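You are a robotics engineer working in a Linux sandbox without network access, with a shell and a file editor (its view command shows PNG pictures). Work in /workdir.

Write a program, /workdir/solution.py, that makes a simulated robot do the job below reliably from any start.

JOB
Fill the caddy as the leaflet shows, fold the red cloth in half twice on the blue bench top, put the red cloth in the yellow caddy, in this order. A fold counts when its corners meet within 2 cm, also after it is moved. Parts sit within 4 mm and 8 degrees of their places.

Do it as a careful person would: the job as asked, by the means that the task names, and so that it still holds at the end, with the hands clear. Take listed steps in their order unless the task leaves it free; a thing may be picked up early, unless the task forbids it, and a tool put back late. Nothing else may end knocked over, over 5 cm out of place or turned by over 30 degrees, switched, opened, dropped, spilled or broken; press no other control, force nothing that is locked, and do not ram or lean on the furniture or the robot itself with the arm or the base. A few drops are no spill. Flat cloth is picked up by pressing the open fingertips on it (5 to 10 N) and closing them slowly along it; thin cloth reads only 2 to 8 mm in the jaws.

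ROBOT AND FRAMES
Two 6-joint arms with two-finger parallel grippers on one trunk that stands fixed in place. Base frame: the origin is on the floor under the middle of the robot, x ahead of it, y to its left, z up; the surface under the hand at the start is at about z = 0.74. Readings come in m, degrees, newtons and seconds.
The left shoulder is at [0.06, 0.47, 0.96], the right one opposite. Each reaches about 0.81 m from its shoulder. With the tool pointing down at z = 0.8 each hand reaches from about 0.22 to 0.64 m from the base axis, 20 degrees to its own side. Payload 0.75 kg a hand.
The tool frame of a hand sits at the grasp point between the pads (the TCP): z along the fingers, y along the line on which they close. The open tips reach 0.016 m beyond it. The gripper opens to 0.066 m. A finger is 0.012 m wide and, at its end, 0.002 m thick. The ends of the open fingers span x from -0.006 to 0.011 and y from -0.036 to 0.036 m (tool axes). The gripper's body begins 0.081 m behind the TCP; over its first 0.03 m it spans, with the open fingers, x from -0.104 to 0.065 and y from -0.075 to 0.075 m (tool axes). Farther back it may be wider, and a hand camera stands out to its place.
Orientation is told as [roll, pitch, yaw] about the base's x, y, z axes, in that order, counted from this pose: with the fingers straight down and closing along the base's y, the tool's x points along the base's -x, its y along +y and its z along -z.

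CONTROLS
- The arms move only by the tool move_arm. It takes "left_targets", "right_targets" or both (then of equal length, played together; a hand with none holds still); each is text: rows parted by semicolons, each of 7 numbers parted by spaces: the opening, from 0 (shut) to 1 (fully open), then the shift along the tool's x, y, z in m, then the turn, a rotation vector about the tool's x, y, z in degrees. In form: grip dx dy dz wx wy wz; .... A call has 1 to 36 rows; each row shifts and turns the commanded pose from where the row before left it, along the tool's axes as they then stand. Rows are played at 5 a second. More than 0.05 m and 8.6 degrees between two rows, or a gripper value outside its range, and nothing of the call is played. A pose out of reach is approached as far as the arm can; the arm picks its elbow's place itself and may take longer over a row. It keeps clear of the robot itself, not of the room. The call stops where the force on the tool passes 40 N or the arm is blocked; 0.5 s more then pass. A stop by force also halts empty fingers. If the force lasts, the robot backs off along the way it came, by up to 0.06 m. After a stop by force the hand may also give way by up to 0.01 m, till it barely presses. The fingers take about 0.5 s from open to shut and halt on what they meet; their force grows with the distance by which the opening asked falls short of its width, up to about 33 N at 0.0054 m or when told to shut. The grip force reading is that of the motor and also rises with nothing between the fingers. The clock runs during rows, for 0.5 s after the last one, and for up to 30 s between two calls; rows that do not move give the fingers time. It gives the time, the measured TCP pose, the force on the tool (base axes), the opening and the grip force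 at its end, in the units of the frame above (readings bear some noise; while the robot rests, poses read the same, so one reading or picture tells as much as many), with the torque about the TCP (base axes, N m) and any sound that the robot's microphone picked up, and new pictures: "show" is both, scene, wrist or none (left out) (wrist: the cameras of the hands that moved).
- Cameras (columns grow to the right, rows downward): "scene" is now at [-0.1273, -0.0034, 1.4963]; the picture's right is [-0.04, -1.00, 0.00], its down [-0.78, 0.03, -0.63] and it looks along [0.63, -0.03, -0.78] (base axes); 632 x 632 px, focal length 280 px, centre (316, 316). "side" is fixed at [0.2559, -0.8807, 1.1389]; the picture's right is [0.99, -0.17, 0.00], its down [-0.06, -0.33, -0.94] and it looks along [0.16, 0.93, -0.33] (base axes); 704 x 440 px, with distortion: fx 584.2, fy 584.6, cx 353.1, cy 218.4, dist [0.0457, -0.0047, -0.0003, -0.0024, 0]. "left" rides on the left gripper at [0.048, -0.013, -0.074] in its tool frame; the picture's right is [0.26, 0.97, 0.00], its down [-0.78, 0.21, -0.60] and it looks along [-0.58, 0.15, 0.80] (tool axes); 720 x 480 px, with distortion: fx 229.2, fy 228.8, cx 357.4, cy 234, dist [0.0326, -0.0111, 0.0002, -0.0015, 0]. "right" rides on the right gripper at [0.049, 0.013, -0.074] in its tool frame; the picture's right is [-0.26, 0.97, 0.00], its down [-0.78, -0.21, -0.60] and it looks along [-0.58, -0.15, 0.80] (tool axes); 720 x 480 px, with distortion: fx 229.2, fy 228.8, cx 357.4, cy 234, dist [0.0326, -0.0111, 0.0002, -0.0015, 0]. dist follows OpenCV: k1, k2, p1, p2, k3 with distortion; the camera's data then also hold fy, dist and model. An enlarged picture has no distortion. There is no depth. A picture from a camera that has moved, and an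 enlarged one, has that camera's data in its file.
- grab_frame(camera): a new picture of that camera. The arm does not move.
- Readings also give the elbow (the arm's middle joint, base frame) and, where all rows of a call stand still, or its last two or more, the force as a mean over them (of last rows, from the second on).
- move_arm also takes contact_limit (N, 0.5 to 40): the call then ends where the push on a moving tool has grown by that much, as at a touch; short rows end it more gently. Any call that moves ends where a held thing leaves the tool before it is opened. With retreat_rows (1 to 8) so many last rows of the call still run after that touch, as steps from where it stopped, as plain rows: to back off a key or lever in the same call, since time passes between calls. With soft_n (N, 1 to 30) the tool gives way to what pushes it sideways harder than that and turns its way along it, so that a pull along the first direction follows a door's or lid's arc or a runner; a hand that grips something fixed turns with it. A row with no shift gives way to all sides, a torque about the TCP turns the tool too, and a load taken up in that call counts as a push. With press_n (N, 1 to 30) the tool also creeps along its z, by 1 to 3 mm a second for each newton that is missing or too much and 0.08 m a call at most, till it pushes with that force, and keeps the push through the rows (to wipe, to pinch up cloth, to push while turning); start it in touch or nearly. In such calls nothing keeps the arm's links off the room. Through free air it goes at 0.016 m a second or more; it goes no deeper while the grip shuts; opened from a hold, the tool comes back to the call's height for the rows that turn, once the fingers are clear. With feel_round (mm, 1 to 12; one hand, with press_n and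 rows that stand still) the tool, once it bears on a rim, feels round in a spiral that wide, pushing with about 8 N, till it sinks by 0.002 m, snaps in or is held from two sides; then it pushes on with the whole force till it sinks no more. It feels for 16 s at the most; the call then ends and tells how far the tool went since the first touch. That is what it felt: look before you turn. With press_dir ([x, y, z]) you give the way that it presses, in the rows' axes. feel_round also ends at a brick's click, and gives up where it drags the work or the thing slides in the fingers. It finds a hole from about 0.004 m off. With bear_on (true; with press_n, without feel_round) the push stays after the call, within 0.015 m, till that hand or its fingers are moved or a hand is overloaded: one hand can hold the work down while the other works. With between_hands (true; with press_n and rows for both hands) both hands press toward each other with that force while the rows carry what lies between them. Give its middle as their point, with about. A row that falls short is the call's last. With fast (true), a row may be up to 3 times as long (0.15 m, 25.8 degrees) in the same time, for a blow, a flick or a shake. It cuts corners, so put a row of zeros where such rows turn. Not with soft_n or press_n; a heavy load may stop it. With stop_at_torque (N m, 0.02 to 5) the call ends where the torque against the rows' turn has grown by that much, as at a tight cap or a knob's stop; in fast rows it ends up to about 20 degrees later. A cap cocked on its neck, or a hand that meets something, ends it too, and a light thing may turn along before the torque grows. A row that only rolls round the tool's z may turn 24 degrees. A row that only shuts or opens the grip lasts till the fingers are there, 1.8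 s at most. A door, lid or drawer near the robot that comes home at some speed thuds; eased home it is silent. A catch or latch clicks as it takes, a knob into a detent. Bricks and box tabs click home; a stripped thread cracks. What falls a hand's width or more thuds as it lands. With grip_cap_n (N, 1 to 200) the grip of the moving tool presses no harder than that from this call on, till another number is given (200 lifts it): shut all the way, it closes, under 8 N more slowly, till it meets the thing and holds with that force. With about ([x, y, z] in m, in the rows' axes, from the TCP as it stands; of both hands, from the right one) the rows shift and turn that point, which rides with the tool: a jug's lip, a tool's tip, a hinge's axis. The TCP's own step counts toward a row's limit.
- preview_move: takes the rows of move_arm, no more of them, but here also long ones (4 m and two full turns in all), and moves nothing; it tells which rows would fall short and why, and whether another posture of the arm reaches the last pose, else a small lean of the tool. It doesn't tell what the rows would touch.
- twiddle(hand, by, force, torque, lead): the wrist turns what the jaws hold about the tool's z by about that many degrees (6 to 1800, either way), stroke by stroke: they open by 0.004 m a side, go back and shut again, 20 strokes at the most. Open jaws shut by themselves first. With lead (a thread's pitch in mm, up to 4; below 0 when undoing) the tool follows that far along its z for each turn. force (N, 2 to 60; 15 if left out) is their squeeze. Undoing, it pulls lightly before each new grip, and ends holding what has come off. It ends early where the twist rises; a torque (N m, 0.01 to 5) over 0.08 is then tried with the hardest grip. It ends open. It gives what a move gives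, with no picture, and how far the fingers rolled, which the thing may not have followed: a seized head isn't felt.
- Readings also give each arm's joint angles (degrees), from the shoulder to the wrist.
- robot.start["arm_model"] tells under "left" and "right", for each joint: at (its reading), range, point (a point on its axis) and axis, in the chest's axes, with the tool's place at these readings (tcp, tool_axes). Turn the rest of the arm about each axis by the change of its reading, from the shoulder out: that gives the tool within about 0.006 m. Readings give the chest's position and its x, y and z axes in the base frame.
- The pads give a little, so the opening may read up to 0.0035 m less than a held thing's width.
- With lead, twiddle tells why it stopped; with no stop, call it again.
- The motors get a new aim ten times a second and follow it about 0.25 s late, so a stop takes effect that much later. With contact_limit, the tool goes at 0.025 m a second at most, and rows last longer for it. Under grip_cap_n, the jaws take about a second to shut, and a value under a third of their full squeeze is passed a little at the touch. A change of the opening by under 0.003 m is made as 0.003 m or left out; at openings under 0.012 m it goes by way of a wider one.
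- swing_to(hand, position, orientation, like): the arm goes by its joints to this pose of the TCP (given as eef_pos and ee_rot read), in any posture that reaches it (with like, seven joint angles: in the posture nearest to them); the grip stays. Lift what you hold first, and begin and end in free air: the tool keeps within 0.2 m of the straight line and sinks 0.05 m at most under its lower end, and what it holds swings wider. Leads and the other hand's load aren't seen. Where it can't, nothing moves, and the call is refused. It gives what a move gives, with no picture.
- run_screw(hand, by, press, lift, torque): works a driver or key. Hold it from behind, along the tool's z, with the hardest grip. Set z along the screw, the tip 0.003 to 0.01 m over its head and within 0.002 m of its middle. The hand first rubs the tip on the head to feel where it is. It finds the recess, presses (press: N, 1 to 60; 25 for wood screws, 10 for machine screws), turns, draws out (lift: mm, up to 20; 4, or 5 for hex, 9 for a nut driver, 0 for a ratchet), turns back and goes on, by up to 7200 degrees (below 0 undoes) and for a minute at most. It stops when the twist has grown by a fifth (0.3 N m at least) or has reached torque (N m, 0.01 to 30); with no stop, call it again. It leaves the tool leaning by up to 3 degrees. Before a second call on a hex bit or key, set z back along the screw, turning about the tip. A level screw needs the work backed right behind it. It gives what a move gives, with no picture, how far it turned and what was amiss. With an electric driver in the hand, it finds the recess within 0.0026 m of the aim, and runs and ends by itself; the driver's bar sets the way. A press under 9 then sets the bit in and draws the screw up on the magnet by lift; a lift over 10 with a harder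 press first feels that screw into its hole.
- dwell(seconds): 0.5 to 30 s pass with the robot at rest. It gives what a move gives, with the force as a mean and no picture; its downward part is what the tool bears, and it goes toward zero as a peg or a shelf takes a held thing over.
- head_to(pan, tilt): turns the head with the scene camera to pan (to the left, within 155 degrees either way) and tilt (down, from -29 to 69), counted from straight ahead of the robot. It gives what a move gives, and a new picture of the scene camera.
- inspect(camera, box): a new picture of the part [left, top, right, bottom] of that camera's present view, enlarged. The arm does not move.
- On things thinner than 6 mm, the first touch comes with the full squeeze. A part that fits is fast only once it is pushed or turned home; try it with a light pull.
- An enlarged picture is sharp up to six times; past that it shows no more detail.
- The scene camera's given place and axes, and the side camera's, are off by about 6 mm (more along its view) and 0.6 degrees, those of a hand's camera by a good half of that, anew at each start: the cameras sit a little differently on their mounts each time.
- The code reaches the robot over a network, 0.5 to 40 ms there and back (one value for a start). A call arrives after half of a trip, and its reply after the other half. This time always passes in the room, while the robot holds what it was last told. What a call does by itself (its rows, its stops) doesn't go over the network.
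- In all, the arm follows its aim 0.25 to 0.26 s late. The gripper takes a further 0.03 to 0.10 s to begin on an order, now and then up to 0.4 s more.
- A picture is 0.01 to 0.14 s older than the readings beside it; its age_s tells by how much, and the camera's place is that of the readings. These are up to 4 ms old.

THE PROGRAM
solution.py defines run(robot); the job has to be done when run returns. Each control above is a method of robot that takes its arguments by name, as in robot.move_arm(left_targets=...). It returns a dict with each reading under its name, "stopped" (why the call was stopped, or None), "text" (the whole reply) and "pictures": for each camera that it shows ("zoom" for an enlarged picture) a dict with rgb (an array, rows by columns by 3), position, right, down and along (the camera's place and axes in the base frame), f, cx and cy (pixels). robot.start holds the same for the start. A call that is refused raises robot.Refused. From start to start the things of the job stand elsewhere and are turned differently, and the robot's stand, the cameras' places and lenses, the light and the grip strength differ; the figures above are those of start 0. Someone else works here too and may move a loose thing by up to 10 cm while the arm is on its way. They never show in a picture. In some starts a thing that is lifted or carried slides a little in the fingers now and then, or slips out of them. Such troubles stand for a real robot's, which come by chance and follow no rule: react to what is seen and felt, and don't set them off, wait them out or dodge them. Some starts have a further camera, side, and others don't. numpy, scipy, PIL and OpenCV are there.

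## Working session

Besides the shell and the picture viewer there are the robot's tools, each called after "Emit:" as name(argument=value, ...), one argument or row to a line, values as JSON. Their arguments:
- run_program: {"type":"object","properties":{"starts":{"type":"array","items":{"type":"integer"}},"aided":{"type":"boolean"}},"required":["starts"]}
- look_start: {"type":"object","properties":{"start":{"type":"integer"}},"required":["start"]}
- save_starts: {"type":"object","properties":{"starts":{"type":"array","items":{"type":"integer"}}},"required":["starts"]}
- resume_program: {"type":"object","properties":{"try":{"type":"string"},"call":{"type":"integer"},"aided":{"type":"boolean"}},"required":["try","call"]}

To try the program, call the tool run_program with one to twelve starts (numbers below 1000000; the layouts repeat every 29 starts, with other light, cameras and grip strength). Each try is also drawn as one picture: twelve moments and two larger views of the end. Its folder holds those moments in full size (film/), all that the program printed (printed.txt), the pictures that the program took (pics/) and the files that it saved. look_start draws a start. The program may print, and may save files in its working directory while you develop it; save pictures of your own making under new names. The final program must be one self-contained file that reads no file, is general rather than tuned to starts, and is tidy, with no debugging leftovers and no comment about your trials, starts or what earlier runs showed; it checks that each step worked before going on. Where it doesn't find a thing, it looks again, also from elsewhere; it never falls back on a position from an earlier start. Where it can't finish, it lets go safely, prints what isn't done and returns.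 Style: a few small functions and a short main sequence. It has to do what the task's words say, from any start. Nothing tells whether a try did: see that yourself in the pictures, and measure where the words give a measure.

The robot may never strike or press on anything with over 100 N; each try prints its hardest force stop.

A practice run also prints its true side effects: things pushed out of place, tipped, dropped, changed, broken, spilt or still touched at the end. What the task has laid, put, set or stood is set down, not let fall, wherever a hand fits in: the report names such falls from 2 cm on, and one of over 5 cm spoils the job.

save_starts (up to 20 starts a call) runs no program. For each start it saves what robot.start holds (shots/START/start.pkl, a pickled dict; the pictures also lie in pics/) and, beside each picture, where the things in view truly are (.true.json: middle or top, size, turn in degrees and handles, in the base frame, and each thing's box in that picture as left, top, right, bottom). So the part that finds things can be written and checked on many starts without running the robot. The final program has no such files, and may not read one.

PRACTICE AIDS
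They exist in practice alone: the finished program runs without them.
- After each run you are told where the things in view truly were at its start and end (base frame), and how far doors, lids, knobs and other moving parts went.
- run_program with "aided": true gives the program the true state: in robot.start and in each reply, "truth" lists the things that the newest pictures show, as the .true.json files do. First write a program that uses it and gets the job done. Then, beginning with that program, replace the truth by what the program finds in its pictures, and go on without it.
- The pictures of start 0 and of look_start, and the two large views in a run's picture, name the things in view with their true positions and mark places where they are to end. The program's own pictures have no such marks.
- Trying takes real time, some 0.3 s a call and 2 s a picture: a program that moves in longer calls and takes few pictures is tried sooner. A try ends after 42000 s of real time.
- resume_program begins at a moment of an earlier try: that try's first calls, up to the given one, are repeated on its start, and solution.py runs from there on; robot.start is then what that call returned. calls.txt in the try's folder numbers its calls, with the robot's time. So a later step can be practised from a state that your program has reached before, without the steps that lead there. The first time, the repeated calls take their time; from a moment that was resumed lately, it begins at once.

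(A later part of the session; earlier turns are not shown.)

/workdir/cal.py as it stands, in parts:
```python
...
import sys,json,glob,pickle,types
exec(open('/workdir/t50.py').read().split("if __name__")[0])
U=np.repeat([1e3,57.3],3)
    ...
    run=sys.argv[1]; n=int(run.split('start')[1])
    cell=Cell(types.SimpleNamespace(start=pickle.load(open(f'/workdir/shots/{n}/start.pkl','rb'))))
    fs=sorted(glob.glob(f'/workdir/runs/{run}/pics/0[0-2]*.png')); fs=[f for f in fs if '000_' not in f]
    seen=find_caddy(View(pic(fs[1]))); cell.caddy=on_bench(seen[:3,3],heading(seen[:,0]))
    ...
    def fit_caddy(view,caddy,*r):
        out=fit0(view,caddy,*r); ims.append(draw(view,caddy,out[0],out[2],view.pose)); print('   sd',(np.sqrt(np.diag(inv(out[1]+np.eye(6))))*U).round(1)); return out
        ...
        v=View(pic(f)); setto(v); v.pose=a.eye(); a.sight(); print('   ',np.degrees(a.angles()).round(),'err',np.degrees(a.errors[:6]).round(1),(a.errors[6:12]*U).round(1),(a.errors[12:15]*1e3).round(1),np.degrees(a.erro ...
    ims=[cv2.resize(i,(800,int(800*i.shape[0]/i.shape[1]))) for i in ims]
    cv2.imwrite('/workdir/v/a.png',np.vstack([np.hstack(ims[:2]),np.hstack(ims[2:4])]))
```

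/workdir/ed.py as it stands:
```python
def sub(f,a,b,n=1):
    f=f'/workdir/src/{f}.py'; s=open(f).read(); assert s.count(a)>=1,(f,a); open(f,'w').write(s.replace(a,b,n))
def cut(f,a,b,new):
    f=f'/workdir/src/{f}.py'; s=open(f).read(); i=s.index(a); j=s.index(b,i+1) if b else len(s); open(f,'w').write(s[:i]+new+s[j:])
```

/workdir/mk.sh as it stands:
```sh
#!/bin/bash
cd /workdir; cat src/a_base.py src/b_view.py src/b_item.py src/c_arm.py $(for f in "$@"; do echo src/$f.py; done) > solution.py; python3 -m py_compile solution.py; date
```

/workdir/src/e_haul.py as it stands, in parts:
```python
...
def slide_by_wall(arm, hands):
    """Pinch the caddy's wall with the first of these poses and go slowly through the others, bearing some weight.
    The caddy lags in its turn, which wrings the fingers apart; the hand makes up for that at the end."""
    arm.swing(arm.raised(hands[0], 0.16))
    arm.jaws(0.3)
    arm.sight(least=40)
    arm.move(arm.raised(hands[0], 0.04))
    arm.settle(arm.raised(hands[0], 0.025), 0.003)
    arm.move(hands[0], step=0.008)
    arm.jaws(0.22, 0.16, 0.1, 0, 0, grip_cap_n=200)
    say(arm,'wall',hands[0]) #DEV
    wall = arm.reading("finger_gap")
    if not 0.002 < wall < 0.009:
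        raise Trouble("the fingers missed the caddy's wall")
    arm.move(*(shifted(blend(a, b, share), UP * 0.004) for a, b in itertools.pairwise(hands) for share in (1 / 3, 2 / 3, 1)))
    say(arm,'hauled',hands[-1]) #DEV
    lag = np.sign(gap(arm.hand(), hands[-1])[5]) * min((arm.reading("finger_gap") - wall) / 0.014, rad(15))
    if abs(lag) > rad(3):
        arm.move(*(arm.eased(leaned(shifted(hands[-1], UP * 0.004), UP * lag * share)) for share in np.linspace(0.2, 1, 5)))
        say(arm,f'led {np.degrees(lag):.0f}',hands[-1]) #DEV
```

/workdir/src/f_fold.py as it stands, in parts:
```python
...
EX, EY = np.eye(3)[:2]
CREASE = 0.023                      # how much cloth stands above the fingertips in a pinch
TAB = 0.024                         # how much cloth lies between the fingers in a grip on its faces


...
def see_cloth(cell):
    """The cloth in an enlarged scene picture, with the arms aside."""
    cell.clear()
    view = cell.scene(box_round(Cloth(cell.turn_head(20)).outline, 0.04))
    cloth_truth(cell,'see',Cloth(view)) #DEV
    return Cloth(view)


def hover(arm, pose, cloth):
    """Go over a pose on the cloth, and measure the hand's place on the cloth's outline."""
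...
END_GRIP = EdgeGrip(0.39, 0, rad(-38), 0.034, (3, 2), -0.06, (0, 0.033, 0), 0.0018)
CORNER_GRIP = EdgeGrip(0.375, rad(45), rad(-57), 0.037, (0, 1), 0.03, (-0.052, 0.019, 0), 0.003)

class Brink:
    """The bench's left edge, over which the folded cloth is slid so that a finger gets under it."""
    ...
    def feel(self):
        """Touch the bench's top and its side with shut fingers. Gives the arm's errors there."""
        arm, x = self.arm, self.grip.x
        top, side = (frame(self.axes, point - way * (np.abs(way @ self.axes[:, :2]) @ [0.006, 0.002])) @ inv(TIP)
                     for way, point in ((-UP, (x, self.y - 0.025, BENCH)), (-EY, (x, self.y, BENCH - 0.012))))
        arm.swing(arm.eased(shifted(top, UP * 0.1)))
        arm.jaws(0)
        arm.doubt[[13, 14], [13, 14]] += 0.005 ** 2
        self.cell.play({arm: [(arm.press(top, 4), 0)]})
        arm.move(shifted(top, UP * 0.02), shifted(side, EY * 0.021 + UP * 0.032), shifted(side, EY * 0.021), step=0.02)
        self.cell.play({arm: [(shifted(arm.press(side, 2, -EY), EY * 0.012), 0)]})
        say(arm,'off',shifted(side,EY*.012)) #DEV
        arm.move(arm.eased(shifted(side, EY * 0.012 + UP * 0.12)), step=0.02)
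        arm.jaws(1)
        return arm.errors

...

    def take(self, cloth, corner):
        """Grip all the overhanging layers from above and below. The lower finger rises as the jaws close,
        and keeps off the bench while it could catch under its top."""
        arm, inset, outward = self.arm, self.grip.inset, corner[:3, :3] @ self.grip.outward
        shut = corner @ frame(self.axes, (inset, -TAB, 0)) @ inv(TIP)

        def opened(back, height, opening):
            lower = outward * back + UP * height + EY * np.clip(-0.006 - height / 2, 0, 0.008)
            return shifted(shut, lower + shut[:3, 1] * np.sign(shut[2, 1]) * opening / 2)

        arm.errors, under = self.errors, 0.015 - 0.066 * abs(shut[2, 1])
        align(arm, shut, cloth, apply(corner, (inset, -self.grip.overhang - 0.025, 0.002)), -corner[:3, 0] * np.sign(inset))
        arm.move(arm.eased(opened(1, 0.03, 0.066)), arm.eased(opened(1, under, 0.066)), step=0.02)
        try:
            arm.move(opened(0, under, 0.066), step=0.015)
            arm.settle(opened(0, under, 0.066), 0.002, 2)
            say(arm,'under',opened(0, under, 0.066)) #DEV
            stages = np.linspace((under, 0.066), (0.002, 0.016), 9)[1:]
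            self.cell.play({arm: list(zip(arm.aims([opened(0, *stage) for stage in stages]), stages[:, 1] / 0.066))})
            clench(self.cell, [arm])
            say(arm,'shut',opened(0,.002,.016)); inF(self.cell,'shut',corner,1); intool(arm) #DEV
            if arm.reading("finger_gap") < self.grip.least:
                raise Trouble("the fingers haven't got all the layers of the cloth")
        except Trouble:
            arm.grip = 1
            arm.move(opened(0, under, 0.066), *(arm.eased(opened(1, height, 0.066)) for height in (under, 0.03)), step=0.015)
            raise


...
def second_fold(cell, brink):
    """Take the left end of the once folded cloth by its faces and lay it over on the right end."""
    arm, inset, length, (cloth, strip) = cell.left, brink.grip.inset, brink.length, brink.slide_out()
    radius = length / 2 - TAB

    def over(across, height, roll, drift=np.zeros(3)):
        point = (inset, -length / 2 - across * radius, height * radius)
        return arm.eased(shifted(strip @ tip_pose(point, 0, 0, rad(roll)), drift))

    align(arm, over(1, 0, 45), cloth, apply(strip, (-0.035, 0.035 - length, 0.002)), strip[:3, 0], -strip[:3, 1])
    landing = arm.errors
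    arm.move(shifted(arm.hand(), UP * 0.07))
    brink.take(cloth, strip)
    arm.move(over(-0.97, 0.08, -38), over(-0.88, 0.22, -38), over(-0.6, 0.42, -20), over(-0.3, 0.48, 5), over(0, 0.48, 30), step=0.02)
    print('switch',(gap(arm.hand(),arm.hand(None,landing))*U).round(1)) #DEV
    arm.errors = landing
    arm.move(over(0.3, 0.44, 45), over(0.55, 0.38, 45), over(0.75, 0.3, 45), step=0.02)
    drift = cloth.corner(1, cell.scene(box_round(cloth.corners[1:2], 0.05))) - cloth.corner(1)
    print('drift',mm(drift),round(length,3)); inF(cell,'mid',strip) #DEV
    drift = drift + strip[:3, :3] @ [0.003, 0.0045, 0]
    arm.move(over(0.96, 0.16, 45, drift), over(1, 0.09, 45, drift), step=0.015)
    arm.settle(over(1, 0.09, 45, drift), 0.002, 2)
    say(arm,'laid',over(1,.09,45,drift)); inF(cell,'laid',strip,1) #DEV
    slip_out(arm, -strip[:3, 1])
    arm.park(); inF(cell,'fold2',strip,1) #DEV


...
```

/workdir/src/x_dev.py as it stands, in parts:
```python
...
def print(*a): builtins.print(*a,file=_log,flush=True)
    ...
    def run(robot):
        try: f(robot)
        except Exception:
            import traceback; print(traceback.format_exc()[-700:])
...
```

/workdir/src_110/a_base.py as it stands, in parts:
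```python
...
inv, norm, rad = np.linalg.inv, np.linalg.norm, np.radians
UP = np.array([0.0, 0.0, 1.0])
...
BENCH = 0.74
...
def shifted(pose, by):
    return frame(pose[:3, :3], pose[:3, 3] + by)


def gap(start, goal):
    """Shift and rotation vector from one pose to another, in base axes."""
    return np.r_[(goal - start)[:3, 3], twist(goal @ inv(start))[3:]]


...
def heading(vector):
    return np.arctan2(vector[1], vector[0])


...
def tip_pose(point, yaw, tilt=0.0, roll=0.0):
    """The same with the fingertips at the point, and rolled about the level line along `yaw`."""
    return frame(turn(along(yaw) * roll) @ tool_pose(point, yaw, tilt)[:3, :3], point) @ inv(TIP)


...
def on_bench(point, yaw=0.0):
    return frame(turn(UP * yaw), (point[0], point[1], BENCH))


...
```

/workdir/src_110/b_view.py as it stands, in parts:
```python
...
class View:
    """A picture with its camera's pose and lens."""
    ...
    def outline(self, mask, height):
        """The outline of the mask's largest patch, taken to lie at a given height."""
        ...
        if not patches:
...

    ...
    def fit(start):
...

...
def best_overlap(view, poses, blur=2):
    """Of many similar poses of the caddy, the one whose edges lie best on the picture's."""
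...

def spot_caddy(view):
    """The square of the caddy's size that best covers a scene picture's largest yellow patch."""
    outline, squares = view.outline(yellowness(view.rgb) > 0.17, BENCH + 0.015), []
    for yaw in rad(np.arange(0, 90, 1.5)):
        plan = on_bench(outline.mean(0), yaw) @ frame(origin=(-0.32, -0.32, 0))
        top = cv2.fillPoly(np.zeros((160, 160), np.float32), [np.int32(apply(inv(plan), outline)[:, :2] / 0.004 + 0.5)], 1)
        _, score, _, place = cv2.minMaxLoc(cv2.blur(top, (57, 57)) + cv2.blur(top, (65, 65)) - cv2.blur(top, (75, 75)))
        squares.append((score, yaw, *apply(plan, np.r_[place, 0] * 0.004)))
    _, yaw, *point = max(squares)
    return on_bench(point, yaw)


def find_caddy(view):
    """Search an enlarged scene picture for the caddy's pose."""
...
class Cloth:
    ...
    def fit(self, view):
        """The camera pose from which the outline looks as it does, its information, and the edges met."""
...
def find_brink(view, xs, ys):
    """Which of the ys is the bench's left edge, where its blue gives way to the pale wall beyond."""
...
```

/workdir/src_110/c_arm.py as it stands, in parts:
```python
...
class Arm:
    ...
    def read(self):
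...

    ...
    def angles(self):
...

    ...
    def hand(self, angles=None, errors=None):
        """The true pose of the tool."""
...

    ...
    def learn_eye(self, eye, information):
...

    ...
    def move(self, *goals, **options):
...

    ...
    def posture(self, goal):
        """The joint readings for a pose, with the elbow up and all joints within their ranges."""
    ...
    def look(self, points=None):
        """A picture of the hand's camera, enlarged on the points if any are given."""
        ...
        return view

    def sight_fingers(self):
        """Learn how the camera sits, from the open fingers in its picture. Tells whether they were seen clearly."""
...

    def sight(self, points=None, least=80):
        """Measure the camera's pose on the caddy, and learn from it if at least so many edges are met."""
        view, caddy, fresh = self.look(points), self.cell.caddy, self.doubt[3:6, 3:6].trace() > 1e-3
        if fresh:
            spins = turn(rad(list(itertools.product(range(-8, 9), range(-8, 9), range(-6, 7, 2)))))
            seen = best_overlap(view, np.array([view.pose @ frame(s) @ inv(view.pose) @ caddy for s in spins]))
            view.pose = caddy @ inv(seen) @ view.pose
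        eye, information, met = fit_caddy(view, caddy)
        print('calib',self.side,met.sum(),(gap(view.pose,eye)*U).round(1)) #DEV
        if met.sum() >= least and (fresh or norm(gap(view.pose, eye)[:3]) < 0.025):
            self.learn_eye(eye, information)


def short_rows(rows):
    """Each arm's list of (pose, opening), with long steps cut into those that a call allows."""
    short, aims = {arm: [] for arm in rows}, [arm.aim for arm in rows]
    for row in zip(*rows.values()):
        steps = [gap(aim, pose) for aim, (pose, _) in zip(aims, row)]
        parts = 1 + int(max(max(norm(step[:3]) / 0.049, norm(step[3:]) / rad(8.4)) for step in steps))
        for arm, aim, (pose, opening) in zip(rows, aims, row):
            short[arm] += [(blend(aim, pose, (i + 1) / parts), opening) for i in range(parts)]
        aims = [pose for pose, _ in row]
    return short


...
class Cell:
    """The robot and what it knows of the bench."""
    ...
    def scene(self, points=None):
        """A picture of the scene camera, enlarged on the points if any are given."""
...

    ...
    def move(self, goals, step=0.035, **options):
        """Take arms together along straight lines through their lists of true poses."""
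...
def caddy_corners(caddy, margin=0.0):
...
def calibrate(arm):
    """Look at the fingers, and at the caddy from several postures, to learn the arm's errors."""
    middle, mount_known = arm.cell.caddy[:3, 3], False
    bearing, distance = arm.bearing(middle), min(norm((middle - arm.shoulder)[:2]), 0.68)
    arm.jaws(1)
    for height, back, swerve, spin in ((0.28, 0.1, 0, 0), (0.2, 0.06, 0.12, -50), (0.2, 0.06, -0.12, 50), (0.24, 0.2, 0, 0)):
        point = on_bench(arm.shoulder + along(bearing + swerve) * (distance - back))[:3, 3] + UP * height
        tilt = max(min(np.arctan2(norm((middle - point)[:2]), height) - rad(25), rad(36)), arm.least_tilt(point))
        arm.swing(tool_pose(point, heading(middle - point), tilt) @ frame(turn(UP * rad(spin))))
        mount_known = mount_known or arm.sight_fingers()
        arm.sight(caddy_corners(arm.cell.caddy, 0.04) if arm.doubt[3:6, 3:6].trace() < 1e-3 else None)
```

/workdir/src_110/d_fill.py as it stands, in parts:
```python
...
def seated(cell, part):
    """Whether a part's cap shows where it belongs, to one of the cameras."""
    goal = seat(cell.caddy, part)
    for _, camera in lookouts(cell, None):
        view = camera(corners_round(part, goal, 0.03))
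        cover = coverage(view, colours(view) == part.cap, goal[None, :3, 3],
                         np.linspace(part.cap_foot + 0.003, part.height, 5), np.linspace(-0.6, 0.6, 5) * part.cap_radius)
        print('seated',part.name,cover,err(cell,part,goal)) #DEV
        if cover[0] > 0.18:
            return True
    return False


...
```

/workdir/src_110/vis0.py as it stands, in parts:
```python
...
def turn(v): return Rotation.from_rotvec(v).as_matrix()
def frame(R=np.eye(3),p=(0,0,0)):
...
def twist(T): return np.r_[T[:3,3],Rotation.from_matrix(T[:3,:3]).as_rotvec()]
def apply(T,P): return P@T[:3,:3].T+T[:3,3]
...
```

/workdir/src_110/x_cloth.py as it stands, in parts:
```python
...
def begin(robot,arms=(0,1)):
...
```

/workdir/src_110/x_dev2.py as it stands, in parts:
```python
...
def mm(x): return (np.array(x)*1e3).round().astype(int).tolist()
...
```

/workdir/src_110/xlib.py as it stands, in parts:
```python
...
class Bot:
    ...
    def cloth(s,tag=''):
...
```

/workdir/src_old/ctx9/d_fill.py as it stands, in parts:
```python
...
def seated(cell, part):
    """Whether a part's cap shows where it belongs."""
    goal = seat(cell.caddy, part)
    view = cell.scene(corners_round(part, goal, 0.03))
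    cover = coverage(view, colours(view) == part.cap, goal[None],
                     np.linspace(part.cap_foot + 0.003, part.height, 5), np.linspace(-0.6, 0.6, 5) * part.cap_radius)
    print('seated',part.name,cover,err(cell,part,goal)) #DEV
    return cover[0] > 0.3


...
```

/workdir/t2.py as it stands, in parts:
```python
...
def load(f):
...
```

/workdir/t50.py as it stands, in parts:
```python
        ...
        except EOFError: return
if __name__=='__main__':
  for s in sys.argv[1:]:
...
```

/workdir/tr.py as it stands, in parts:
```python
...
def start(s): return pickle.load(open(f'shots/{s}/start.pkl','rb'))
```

```bash
cd /workdir && sed -i 's|cv2.resize(i,(800,int(800\*i.shape\[0\]/i.shape\[1\])))|cv2.resize(i,(780,520))|' cal.py && python3 cal.py 112_start43 >/dev/null; python3 cal.py 112_start23 | cut -c1-150; python3 cal.py 112_start43 >/dev/null
```

```text
fingers left 1.0 [-2.2  1.9 -4.3 -0.2 -0.   0.1]
   sd [6.1 2.9 1.4 0.3 0.6 0.4]
calib left 195 [ 9.4  6.5  4.2 -0.8  1.3 -0.6]
    [62. 28. 61.  0. 65.  0.] err [-0.1 -0.2 -0.2 -1.4  1.8 -2. ] [-2.   2.1 -4.1 -0.1 -0.1  0.1] [ 4.6 -0.5  0.6] 0.1
   sd [0.8 1.  0.5 0.1 0.1 0.1]
calib left 248 [ 9.4 11.8  2.9 -0.9  0.6 -0.7]
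    [52. 38. 62. 17. 52. 21.] err [-0.4 -0.1 -0.5  0.4  1.9 -3.7] [-1.8  2.3 -4.  -0.  -0.1  0.1] [9.6 7.8 1. ] 0.4
   sd [0.8 0.6 0.4 0.1 0.1 0.1]
calib left 275 [ 1.7  5.  -5.  -1.2  0.7 -0.5]
    [ 75.  38.  61. -18.  51. -13.] err [ 0.1 -0.1 -0.3  0.7  1.4 -3. ] [-2.3  1.6 -4.2 -0.3  0.1  0.1] [20.  15.5 -0.1] -0.1
   sd [0.9 0.6 0.4 0.1 0.1 0.1]
calib left 268 [ 1.  -2.4 -0.4  0.1 -0.2 -0.3]
    [ 66.   6. 106.  -5.  32.   9.] err [ 0.1  0.3 -0.9  0.5  1.7 -3. ] [-2.1  1.6 -4.2 -0.3 -0.   0.1] [19.9 16.3 -0.5] -0.1
```

View /workdir/v/a.png

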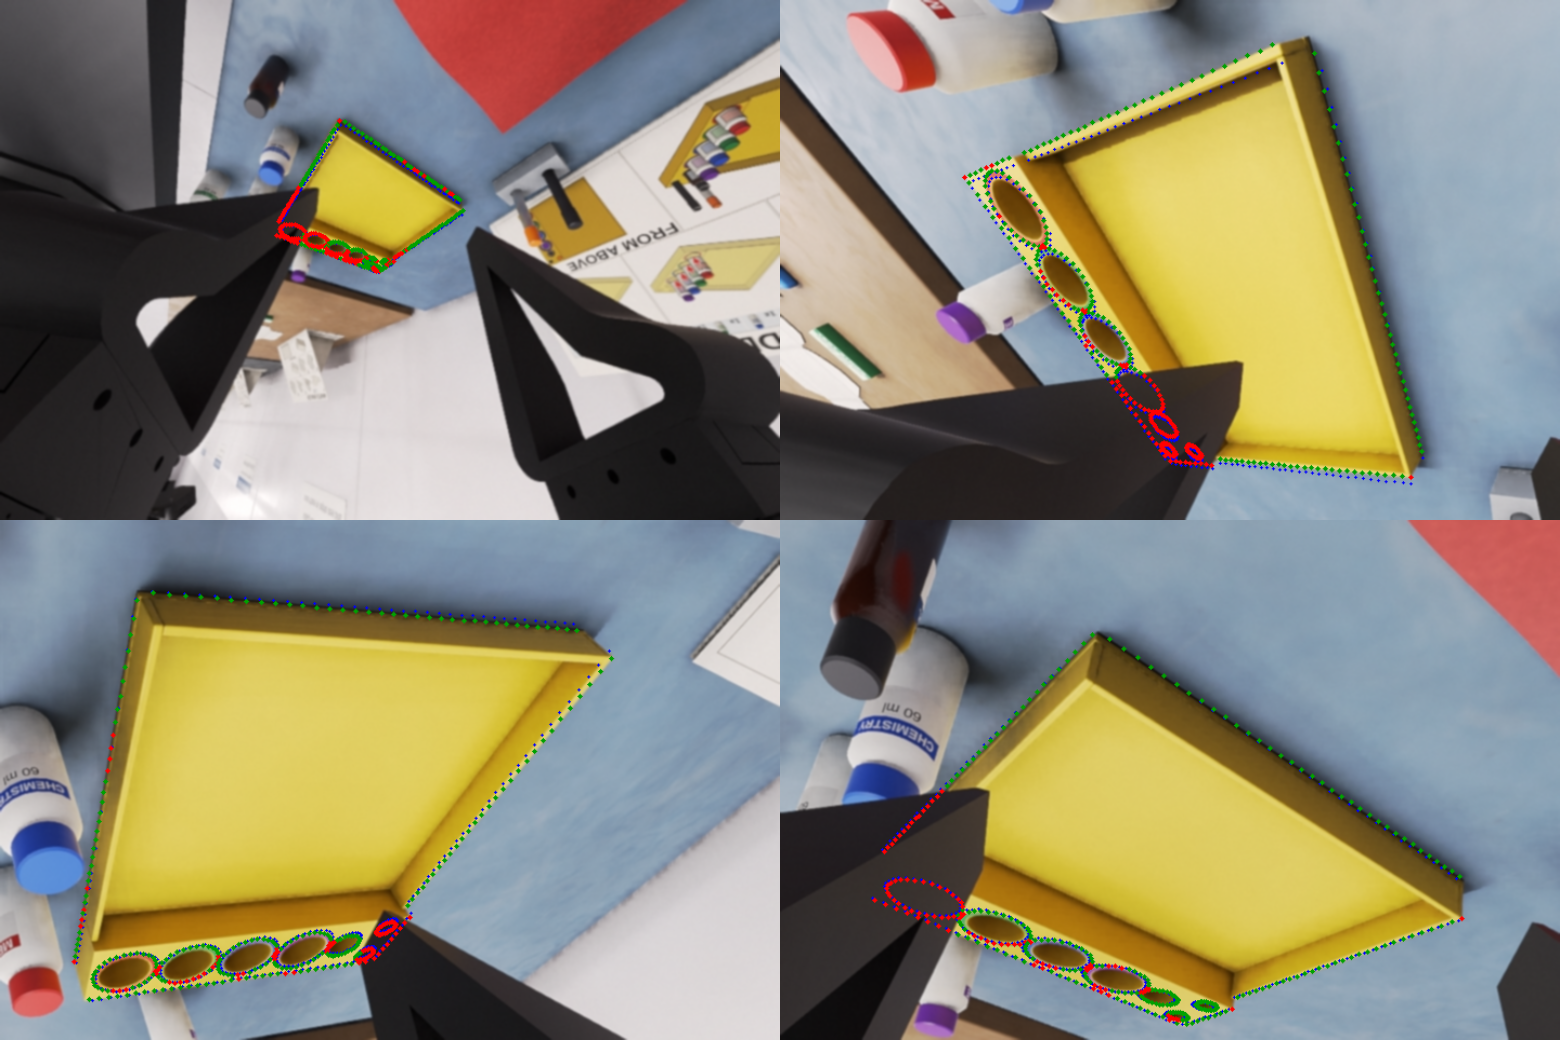

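```bash
cd /workdir && cat > cal2.py <<'E'
import sys,json,glob,pickle,types,os
os.environ['OMP_NUM_THREADS']='1'
exec(open('/workdir/t50.py').read().split("if __name__")[0])
cv2.setNumThreads(1)
U=np.repeat([1e3,57.3],3)
def print_(*a): pass
import builtins; P=builtins.print; print=print_
def pic(f):
    d=json.load(open(f[:-4]+'.json')); d['rgb']=cv2.imread(f)[...,::-1]; return d
def one(run):
    n=int(run.split('start')[1]); out=[]
    st=pickle.load(open(f'/workdir/shots/{n}/start.pkl','rb'))
    fs=sorted(glob.glob(f'/workdir/runs/{run}/pics/0[0-2]*.png')); fs=[f for f in fs if '000_' not in f]
    seen=find_caddy(View(pic(fs[1]))); caddy=on_bench(seen[:3,3],heading(seen[:,0]))
    i=next(i for i,f in enumerate(fs) if 'zoom' in f and i>2)
    for variant in ('old','new'):
        cell=Cell(types.SimpleNamespace(start=st)); cell.caddy=caddy; a=cell.left
        def setto(v):
            H=v.told@inv(a.mount); e=a.errors; a.errors=np.zeros(16); q=a.posture(H); a.errors=e; a.angles=lambda q=q:q
        v=View(pic(fs[2])); setto(v); a.look=lambda p=None:v; a.sight_fingers(); row=[]; eyes=[]
        for k,f in enumerate([fs[3]]+[f for f in fs[4:] if 'zoom' in f][:3]):
            v=View(pic(f)); setto(v); v.pose=a.eye()
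            if k==0:
                spins = turn(rad(list(itertools.product(range(-8, 9), range(-8, 9), range(-6, 7, 2)))))
                seen = best_overlap(v, np.array([v.pose @ frame(s) @ inv(v.pose) @ caddy for s in spins]))
                v.pose = caddy @ inv(seen) @ v.pose
            eye,info,met=fit_caddy(v,caddy,(0.002,0.03)) if k==0 and variant=='new' else fit_caddy(v,caddy)
            row.append(f'{met.sum()}:{norm(gap(v.pose,eye)[:3])*1e3:.0f}')
            a.learn_eye(eye,info/(50 if k==0 and variant=='new' else 1)); eyes.append((a.angles(),eye))
        res=[round(norm(gap(a.eye(q),e)[:3])*1e3) for q,e in eyes[1:]]
        e=a.errors; a.errors=np.zeros(16); G=tip_pose((.39,.63,.74),0,0,rad(-38)); q=a.posture(G); a.errors=e
        out.append(' '.join(row)+f' r{res} brink{(gap(G,a.hand(q))[:3]*1e3).round().astype(int).tolist()}')
    return run+' '+' || '.join(out)
if __name__=='__main__':
    from multiprocessing import Pool
    runs=[r.split('/')[-1] for r in sorted(glob.glob('/workdir/runs/110_start*')+glob.glob('/workdir/runs/112_start*')) if os.path.exists(f"/workdir/shots/{r.split('start')[1]}")]
    for l in Pool(4).imap(one,runs): P(l,flush=True)
E
nproc; time python3 cal2.py
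```

```text
2
110_start0 190:16 130:3 248:9 259:10 r[4, 3, 2] brink[-18, 10, -6] || 174:3 232:7 273:1 264:3 r[1, 1, 1] brink[-12, -2, -5]
110_start1 170:11 292:10 297:2 230:3 r[2, 1, 2] brink[-1, -12, 0] || 149:4 292:12 297:3 229:3 r[2, 1, 1] brink[0, -12, 1]
110_start10 219:12 28:3 281:2 234:3 r[2, 0, 1] brink[-1, 8, -2] || 193:1 27:3 282:6 233:7 r[5, 0, 1] brink[0, 8, -2]
110_start11 257:12 306:7 311:2 300:3 r[2, 1, 1] brink[18, -17, 1] || 203:3 306:14 313:3 300:3 r[2, 1, 1] brink[17, -18, 1]
110_start19 168:7 289:7 290:2 218:3 r[1, 1, 2] brink[1, -7, 1] || 171:4 287:5 289:2 218:3 r[1, 1, 2] brink[0, -6, 1]
110_start20 193:10 300:1 292:5 250:5 r[3, 1, 2] brink[13, 11, 5] || 188:3 299:11 287:5 250:5 r[4, 1, 2] brink[12, 11, 5]
110_start26 220:8 254:2 258:2 275:3 r[1, 1, 2] brink[-1, 2, 3] || 210:1 254:10 258:1 275:3 r[1, 1, 2] brink[-1, 2, 3]
110_start28 150:5 267:3 285:5 215:3 r[3, 1, 2] brink[-3, -17, 2] || 145:2 264:11 285:4 215:2 r[3, 1, 2] brink[-3, -17, 2]
110_start3 273:10 293:4 315:2 301:2 r[1, 1, 1] brink[6, -15, 0] || 255:6 302:9 316:4 302:3 r[2, 1, 1] brink[5, -18, 1]
110_start6 229:6 219:7 300:6 308:4 r[4, 2, 2] brink[-15, 12, -12] || 230:2 215:7 290:11 308:7 r[10, 2, 3] brink[-12, 7, -10]
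110_start8 235:9 270:2 283:2 264:1 r[1, 1, 0] brink[-2, 9, 1] || 210:4 275:8 284:2 264:1 r[1, 1, 0] brink[-2, 9, 1]
110_start9 161:8 301:9 318:3 227:1 r[1, 1, 1] brink[12, 0, 2] || 160:1 301:11 318:2 227:1 r[1, 0, 1] brink[12, 0, 2]
112_start12 245:20 270:10 288:4 269:1 r[1, 1, 1] brink[22, 4, 8] || 204:1 270:24 287:3 269:1 r[1, 1, 0] brink[23, 3, 8]
112_start14 210:14 191:11 215:3 267:2 r[1, 1, 1] brink[1, -15, -3] || 171:0 191:17 216:2 267:1 r[1, 0, 1] brink[1, -15, -3]
112_start15 213:5 274:3 281:3 281:3 r[2, 1, 1] brink[1, 4, 0] || 221:1 276:2 283:3 281:2 r[2, 0, 1] brink[1, 3, 0]
112_start16 192:10 252:9 275:6 272:2 r[2, 3, 1] brink[0, -5, 2] || 180:1 250:7 285:4 273:2 r[2, 2, 2] brink[0, -7, 1]
112_start19 169:4 291:8 293:1 220:3 r[1, 1, 2] brink[-4, -5, 1] || 172:3 295:6 292:2 220:3 r[1, 1, 2] brink[-3, -5, 1]
112_start21 230:1 287:5 295:4 278:2 r[1, 1, 1] brink[6, -3, 0] || 227:0 287:5 296:1 277:2 r[1, 0, 1] brink[7, -3, 0]
112_start22 191:5 281:5 296:2 229:2 r[1, 1, 1] brink[4, 8, -3] || 183:3 281:6 295:3 229:2 r[1, 1, 1] brink[5, 8, -3]
112_start23 195:12 248:15 275:7 268:3 r[4, 2, 1] brink[23, 14, 3] || 175:1 245:20 275:6 269:3 r[3, 2, 2] brink[23, 14, 4]
112_start28 145:4 264:3 286:4 224:2 r[3, 1, 2] brink[-3, -18, 3] || 144:2 263:11 286:4 222:2 r[3, 1, 1] brink[-4, -18, 3]
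112_start43 181:9 196:10 246:3 250:2 r[1, 1, 1] brink[4, -10, -3] || 162:2 197:10 246:2 250:1 r[1, 1, 1] brink[4, -10, -3]
112_start6 229:6 214:8 296:5 308:4 r[3, 1, 2] brink[-14, 13, -13] || 230:1 222:7 300:11 309:7 r[10, 1, 3] brink[-9, 9, -11]
real	0m44.047s
user	1m20.184s
sys	0m4.986s
```

```bash
cd /workdir && python3 - <<'E'
s=open('cal2.py').read()
s=s.replace("for variant in ('old','new'):","for variant in ('new','multi'):")
s=s.replace("eye,info,met=fit_caddy(v,caddy,(0.002,0.03)) if k==0 and variant=='new' else fit_caddy(v,caddy)","eye,info,met=fit_caddy(v,caddy,(0.002,0.03)) if k==0 else fit_caddy(v,caddy) if variant=='new' else multi(v,caddy)")
s=s.replace("if k==0 and variant=='new' else 1","if k==0 else 1")
s=s.replace("def one(run):","""def multi(v,caddy):
    p=v.pose; fits=[]
    for step in np.r_[np.zeros((1,3)),np.eye(3),-np.eye(3)]*0.04:
        c=frame(origin=caddy[:3,3]); v.pose=c@frame(turn(p[:3,:3]@(step*[1,1,0])))@inv(c)@shifted(p,(caddy-p)[:3,3]*step[2])
        fits.append(fit_caddy(v,caddy))
    v.pose=p
    return max(fits,key=lambda f:f[2].sum())
def one(run):""")
s=s.replace("Pool(4)","Pool(2)")
open('cal3.py','w').write(s)
E
time python3 cal3.py | sed 's/.*start//; s/ [0-9].*||/ /'; ls runs/110_start10/pics | sed -n 9,30p | grep png
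```

```text
0  174:3 234:7 275:0 266:3 r[1, 1, 1] brink[-13, -1, -5]
1  149:4 292:12 298:3 240:4 r[2, 1, 2] brink[-2, -12, 1]
10  193:1 122:13 282:14 236:6 r[9, 3, 3] brink[-18, 17, -1]
11  203:3 309:14 313:3 301:3 r[1, 1, 1] brink[16, -17, 1]
19  171:4 287:5 296:2 223:3 r[1, 1, 2] brink[1, -6, 1]
20  188:3 299:11 293:5 250:5 r[4, 1, 2] brink[12, 11, 4]
26  210:1 255:10 260:1 278:3 r[1, 1, 1] brink[-1, 2, 4]
28  145:2 268:11 287:4 222:1 r[2, 1, 1] brink[-4, -17, 2]
3  255:6 313:10 317:3 313:2 r[2, 1, 1] brink[4, -18, 1]
6  230:2 232:12 300:4 308:4 r[3, 0, 2] brink[-13, 3, -8]
8  210:4 275:8 287:2 280:3 r[1, 1, 1] brink[-4, 8, 1]
9  160:1 302:11 318:2 228:1 r[1, 0, 1] brink[12, 0, 2]
12  204:1 270:24 290:3 269:1 r[1, 1, 0] brink[23, 3, 8]
14  171:0 193:15 217:3 267:2 r[1, 0, 1] brink[-1, -11, -4]
15  221:1 277:2 298:3 287:2 r[2, 0, 1] brink[0, 3, 1]
16  180:1 251:7 287:4 285:3 r[2, 2, 2] brink[-2, -6, 1]
19  172:3 295:6 297:2 223:3 r[1, 1, 2] brink[-3, -5, 1]
21  227:0 288:5 300:4 277:1 r[2, 1, 1] brink[7, -5, 1]
22  183:3 284:6 316:3 232:3 r[2, 0, 2] brink[10, 6, -4]
23  175:1 249:18 286:4 269:2 r[1, 2, 1] brink[20, 14, 1]
28  144:2 266:11 287:4 225:1 r[3, 1, 1] brink[-4, -18, 3]
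43  162:2 198:10 252:4 251:2 r[1, 2, 1] brink[4, -11, -2]
6  230:1 236:12 300:4 308:4 r[3, 1, 2] brink[-13, 4, -9]
003_scene.png
004_zoom.png
008_left.png
009_left.png
011_zoom.png
013_zoom.png
016_zoom.png
021_right.png
022_right.png
024_zoom.png
026_zoom.png
real	0m58.253s
user	1m46.070s
sys	0m4.070s
```

```bash
cd /workdir && python3 cal.py 110_start10 | grep calib; python3 -c "
import cv2; i=cv2.imread('/workdir/v/a.png'); cv2.imwrite('/workdir/v/a.png',i[:520])"
```

```text
calib left 219 [-10.   -6.6   1.5   0.4   0.4   2.6]
calib left 28 [ 2.6 -0.3 -1.2  0.2 -0.9 -1.1]
calib left 280 [ 3.2 -0.1 -1.8 -0.1  0.1 -0.1]
calib left 234 [ 0.  -1.1 -0.9  0.  -0.2 -0.1]
```

View /workdir/v/a.png

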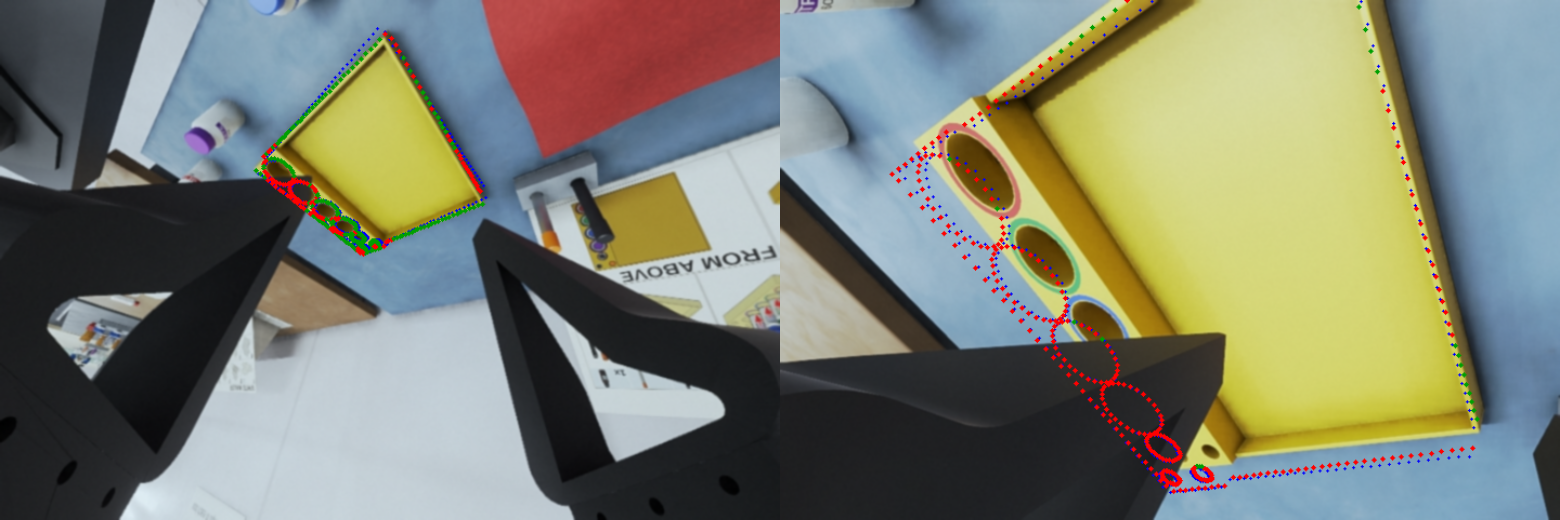

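```bash
cd /workdir && cat > cal4.py <<'E'
exec(open('/workdir/cal3.py').read().split("def one(")[0])
for run in sys.argv[1:]:
    n=int(run.split('start')[1])
    st=pickle.load(open(f'/workdir/shots/{n}/start.pkl','rb'))
    fs=sorted(glob.glob(f'/workdir/runs/{run}/pics/0[0-2]*.png')); fs=[f for f in fs if '000_' not in f]
    seen=find_caddy(View(pic(fs[1]))); caddy=on_bench(seen[:3,3],heading(seen[:,0]))
    cell=Cell(types.SimpleNamespace(start=st)); cell.caddy=caddy; a=cell.left
    def setto(v):
        H=v.told@inv(a.mount); e=a.errors; a.errors=np.zeros(16); q=a.posture(H); a.errors=e; a.angles=lambda q=q:q
    v=View(pic(fs[2])); setto(v); a.look=lambda p=None:v; a.sight_fingers(); eyes=[]
    for k,f in enumerate([fs[3]]+[f for f in fs[4:] if 'zoom' in f][:3]):
        v=View(pic(f)); setto(v); v.pose=p0=a.eye()
        spins = turn(rad(list(itertools.product(range(-8, 9), range(-8, 9), range(-6, 7, 2)))))
        seen = best_overlap(v, np.array([v.pose @ frame(s) @ inv(v.pose) @ caddy for s in spins]),2 if k==0 else 4)
        v.pose = caddy @ inv(seen) @ v.pose
        eye,info,met=multi(v,caddy)
        P(f[-14:],pic(f)['age_s'],met.sum(),np.degrees(a.angles()).round(),'vs pred',(twist(inv(p0)@eye)*U).round(1),'vs told',(twist(inv(v.told)@eye)*U).round(1))
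        a.learn_eye(eye,info/(50 if k==0 else 1)); eyes.append((a.angles(),eye))
    for q,e in eyes: P((twist(inv(a.eye(q))@e)*U).round(1))
    P(np.degrees(a.errors[:6]).round(1),a.errors[12:]*1e3)
E
python3 cal4.py 110_start10; sed -n 5,18p runs/110_start10/calls.txt
```

```text
s/009_left.png 0.051 231 [59. 37. 44. -0. 83.  0.] vs pred [-13.7  -0.8  -1.8  -1.7   3.4  -7.5] vs told [-17.2  -0.4   3.2  -1.8   3.3  -7.2]
s/011_zoom.png 0.044 218 [51. 58. 20.  7. 89. 10.] vs pred [-0.   2.5 -2.5 -2.1 -0.5 -1.4] vs told [-11.6   8.3  -0.4  -2.7   1.6  -7.8]
s/013_zoom.png 0.023 293 [ 71.  58.  21. -13.  89. -22.] vs pred [-3.5 -5.3  3.7  1.2  0.3  0. ] vs told [-12.    2.3   7.1  -2.1   3.2  -6.8]
s/016_zoom.png 0.045 237 [59. 12. 95. -1. 51. -9.] vs pred [-0.8 -1.5  2.6  0.4  0.1  0.3] vs told [-15.4   1.1   5.9  -2.1   4.1  -7.5]
[-4.5 -3.5 -1.1 -0.   0.6  0.2]
[-1.8  5.2 -3.1 -1.2 -0.6 -0.4]
[-1.5 -1.8 -0.1  0.1  0.2 -0. ]
[-0.5 -1.1  1.1  0.1  0.1  0.2]
[-0.8 -0.5  0.3  2.1 -2.1  6. ] [-12.74   -3.916  -2.048  13.994]
5 8.7 s move_arm
6 11.3 s swing_to
7 11.3 s grab_frame
8 11.4 s grab_frame
9 13.0 s swing_to
10 13.0 s inspect
11 14.3 s swing_to
12 14.3 s inspect
13 16.6 s swing_to
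14 16.6 s inspect
15 19.1 s swing_to
16 19.9 s move_arm
17 22.0 s swing_to
18 22.0 s grab_frame
```

```bash
cd /workdir && export PYTHONPATH=/workdir && python3 - <<'E'
from ed import *
sub('b_view','''def spot_caddy(view):''','''def search_caddy(view, caddy):
    """The same for a camera whose pose is only roughly known."""
    spins = turn(rad(list(itertools.product(range(-8, 9), range(-8, 9), range(-10, 11, 2)))))
    seen, fits = best_overlap(view, np.array([view.pose @ frame(spin) @ inv(view.pose) @ caddy for spin in spins]), 4), []
    for lean in ((0, 0, 0), (0.04, 0, 0), (-0.04, 0, 0), (0, 0.04, 0), (0, -0.04, 0)):
        guess = seen @ frame(turn(lean))
        eye, information, met = fit_caddy(view, guess)
        fits.append((caddy @ inv(guess) @ eye, information, met))
    return max(fits, key=lambda fit: fit[2].sum())


def spot_caddy(view):''')
cut('c_arm','    def sight(self, points=None','\n\ndef short_rows','''    def sight(self, fit, least, within, points=None):
        """Measure the camera's pose on the caddy; learn from it if enough edges are met and the pose is near enough."""
        view = self.look(points)
        eye, information, met = fit(view, self.cell.caddy)
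        print('calib',self.side,met.sum(),(gap(view.pose,eye)*U).round(1)) #DEV
        if met.sum() >= least and norm(gap(view.pose, eye)[:3]) < within:
            self.learn_eye(eye, information)
''')
cut('c_arm','    for height, back, swerve, spin in','        point = on_bench','''    for height, back, swerve, spin, margin in ((0.28, 0.1, 0, 0, 0.08), (0.2, 0.06, 0.12, -50, 0.05),
                                               (0.2, 0.06, -0.12, 50, 0.04), (0.24, 0.2, 0, 0, 0.04)):
''')
cut('c_arm','        arm.sight(caddy_corners(arm.cell.caddy, 0.04) if',None,'''        arm.sight(search_caddy, 140, 0.06, caddy_corners(arm.cell.caddy, margin))
''')
sub('e_haul','arm.sight(least=40)','arm.sight(fit_caddy, 40, 0.025)')
sub('d_fill','cover[0] > 0.18','cover[0] > 0.3')
# corner grip
sub('f_fold','''TAB = 0.024                         # how much cloth lies between the fingers in a grip on its faces
''','''CLEARANCE = 0.0105                  # between the bench's edge and fingertips that grip what hangs over it
''')
sub('f_fold','rad(-57), 0.037, (0, 1), 0.03,','rad(-57), 0.038, (0, 1), 0.028,')
sub('f_fold','''    def take(self, cloth, corner):''','''    def tab(self, corner):
        """How much of the overhanging cloth comes between the fingers."""
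        return apply(corner, EX * self.grip.inset)[1] - self.y - CLEARANCE

    def take(self, cloth, corner):''')
sub('f_fold','(inset, -TAB, 0)','(inset, -self.tab(corner), 0)')
sub('f_fold','EY * np.clip(-0.006 - height / 2, 0, 0.008)','EY * np.interp(height, (-0.028, -0.02), (0.0045, 0))')
sub('f_fold','radius = length / 2 - TAB','radius = length / 2 - brink.tab(strip)')
sub('f_fold','''        arm.move(shifted(top, UP * 0.02), shifted(side, EY * 0.021 + UP * 0.032), shifted(side, EY * 0.021), step=0.02)
''','''        arm.move(shifted(top, UP * 0.02), shifted(side, EY * 0.021 + UP * 0.032), step=0.02)
        try:
            arm.move(shifted(side, EY * 0.021), step=0.01)
        except Trouble:
            arm.errors[13] -= 0.012     # the fingers have come down on the top
            raise
''')
E
cat > src/k1.py <<'E'
# calibration trials
def run(robot):
  try:
    cell,k=begin(robot); cloth=see_cloth(cell); a=cell.left
    e=a.errors.copy()
    hover(a,tip_pose(cloth.middle+EY*.1,-np.pi/2),cloth)
    G=tip_pose((.39,.63,.74),0,0,rad(-38))
    b=Brink.__new__(Brink); b.cell,b.arm,b.grip=cell,a,END_GRIP; b.axes=tip_pose(np.zeros(3),0,0,END_GRIP.roll)[:3,:3]
    see_cloth(cell); xs,start=np.arange(.33,.49,.004),cloth.outline[:,1].max()
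    ys=find_brink(cell.scene(),xs,np.arange(start-.06,1.1,.001))+np.arange(-.03,.03,.001)
    b.y=find_brink(cell.scene([(xs[0],ys[0],BENCH),(xs[-1],ys[-1],BENCH)]),xs,ys); e1=a.errors.copy()
    b.feel(); q=a.posture(shifted(G,EY*(b.y-.63)))
    print('ERR',mm(gap(a.hand(q,e),a.hand(q))[:3]),mm(gap(a.hand(q,e1),a.hand(q))[:3]))
  except Exception:
    import traceback; print(traceback.format_exc()[-600:])
E
./mk.sh d_fill e_haul f_fold x_dev x_dev2 k1
```

```text
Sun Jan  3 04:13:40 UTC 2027
```

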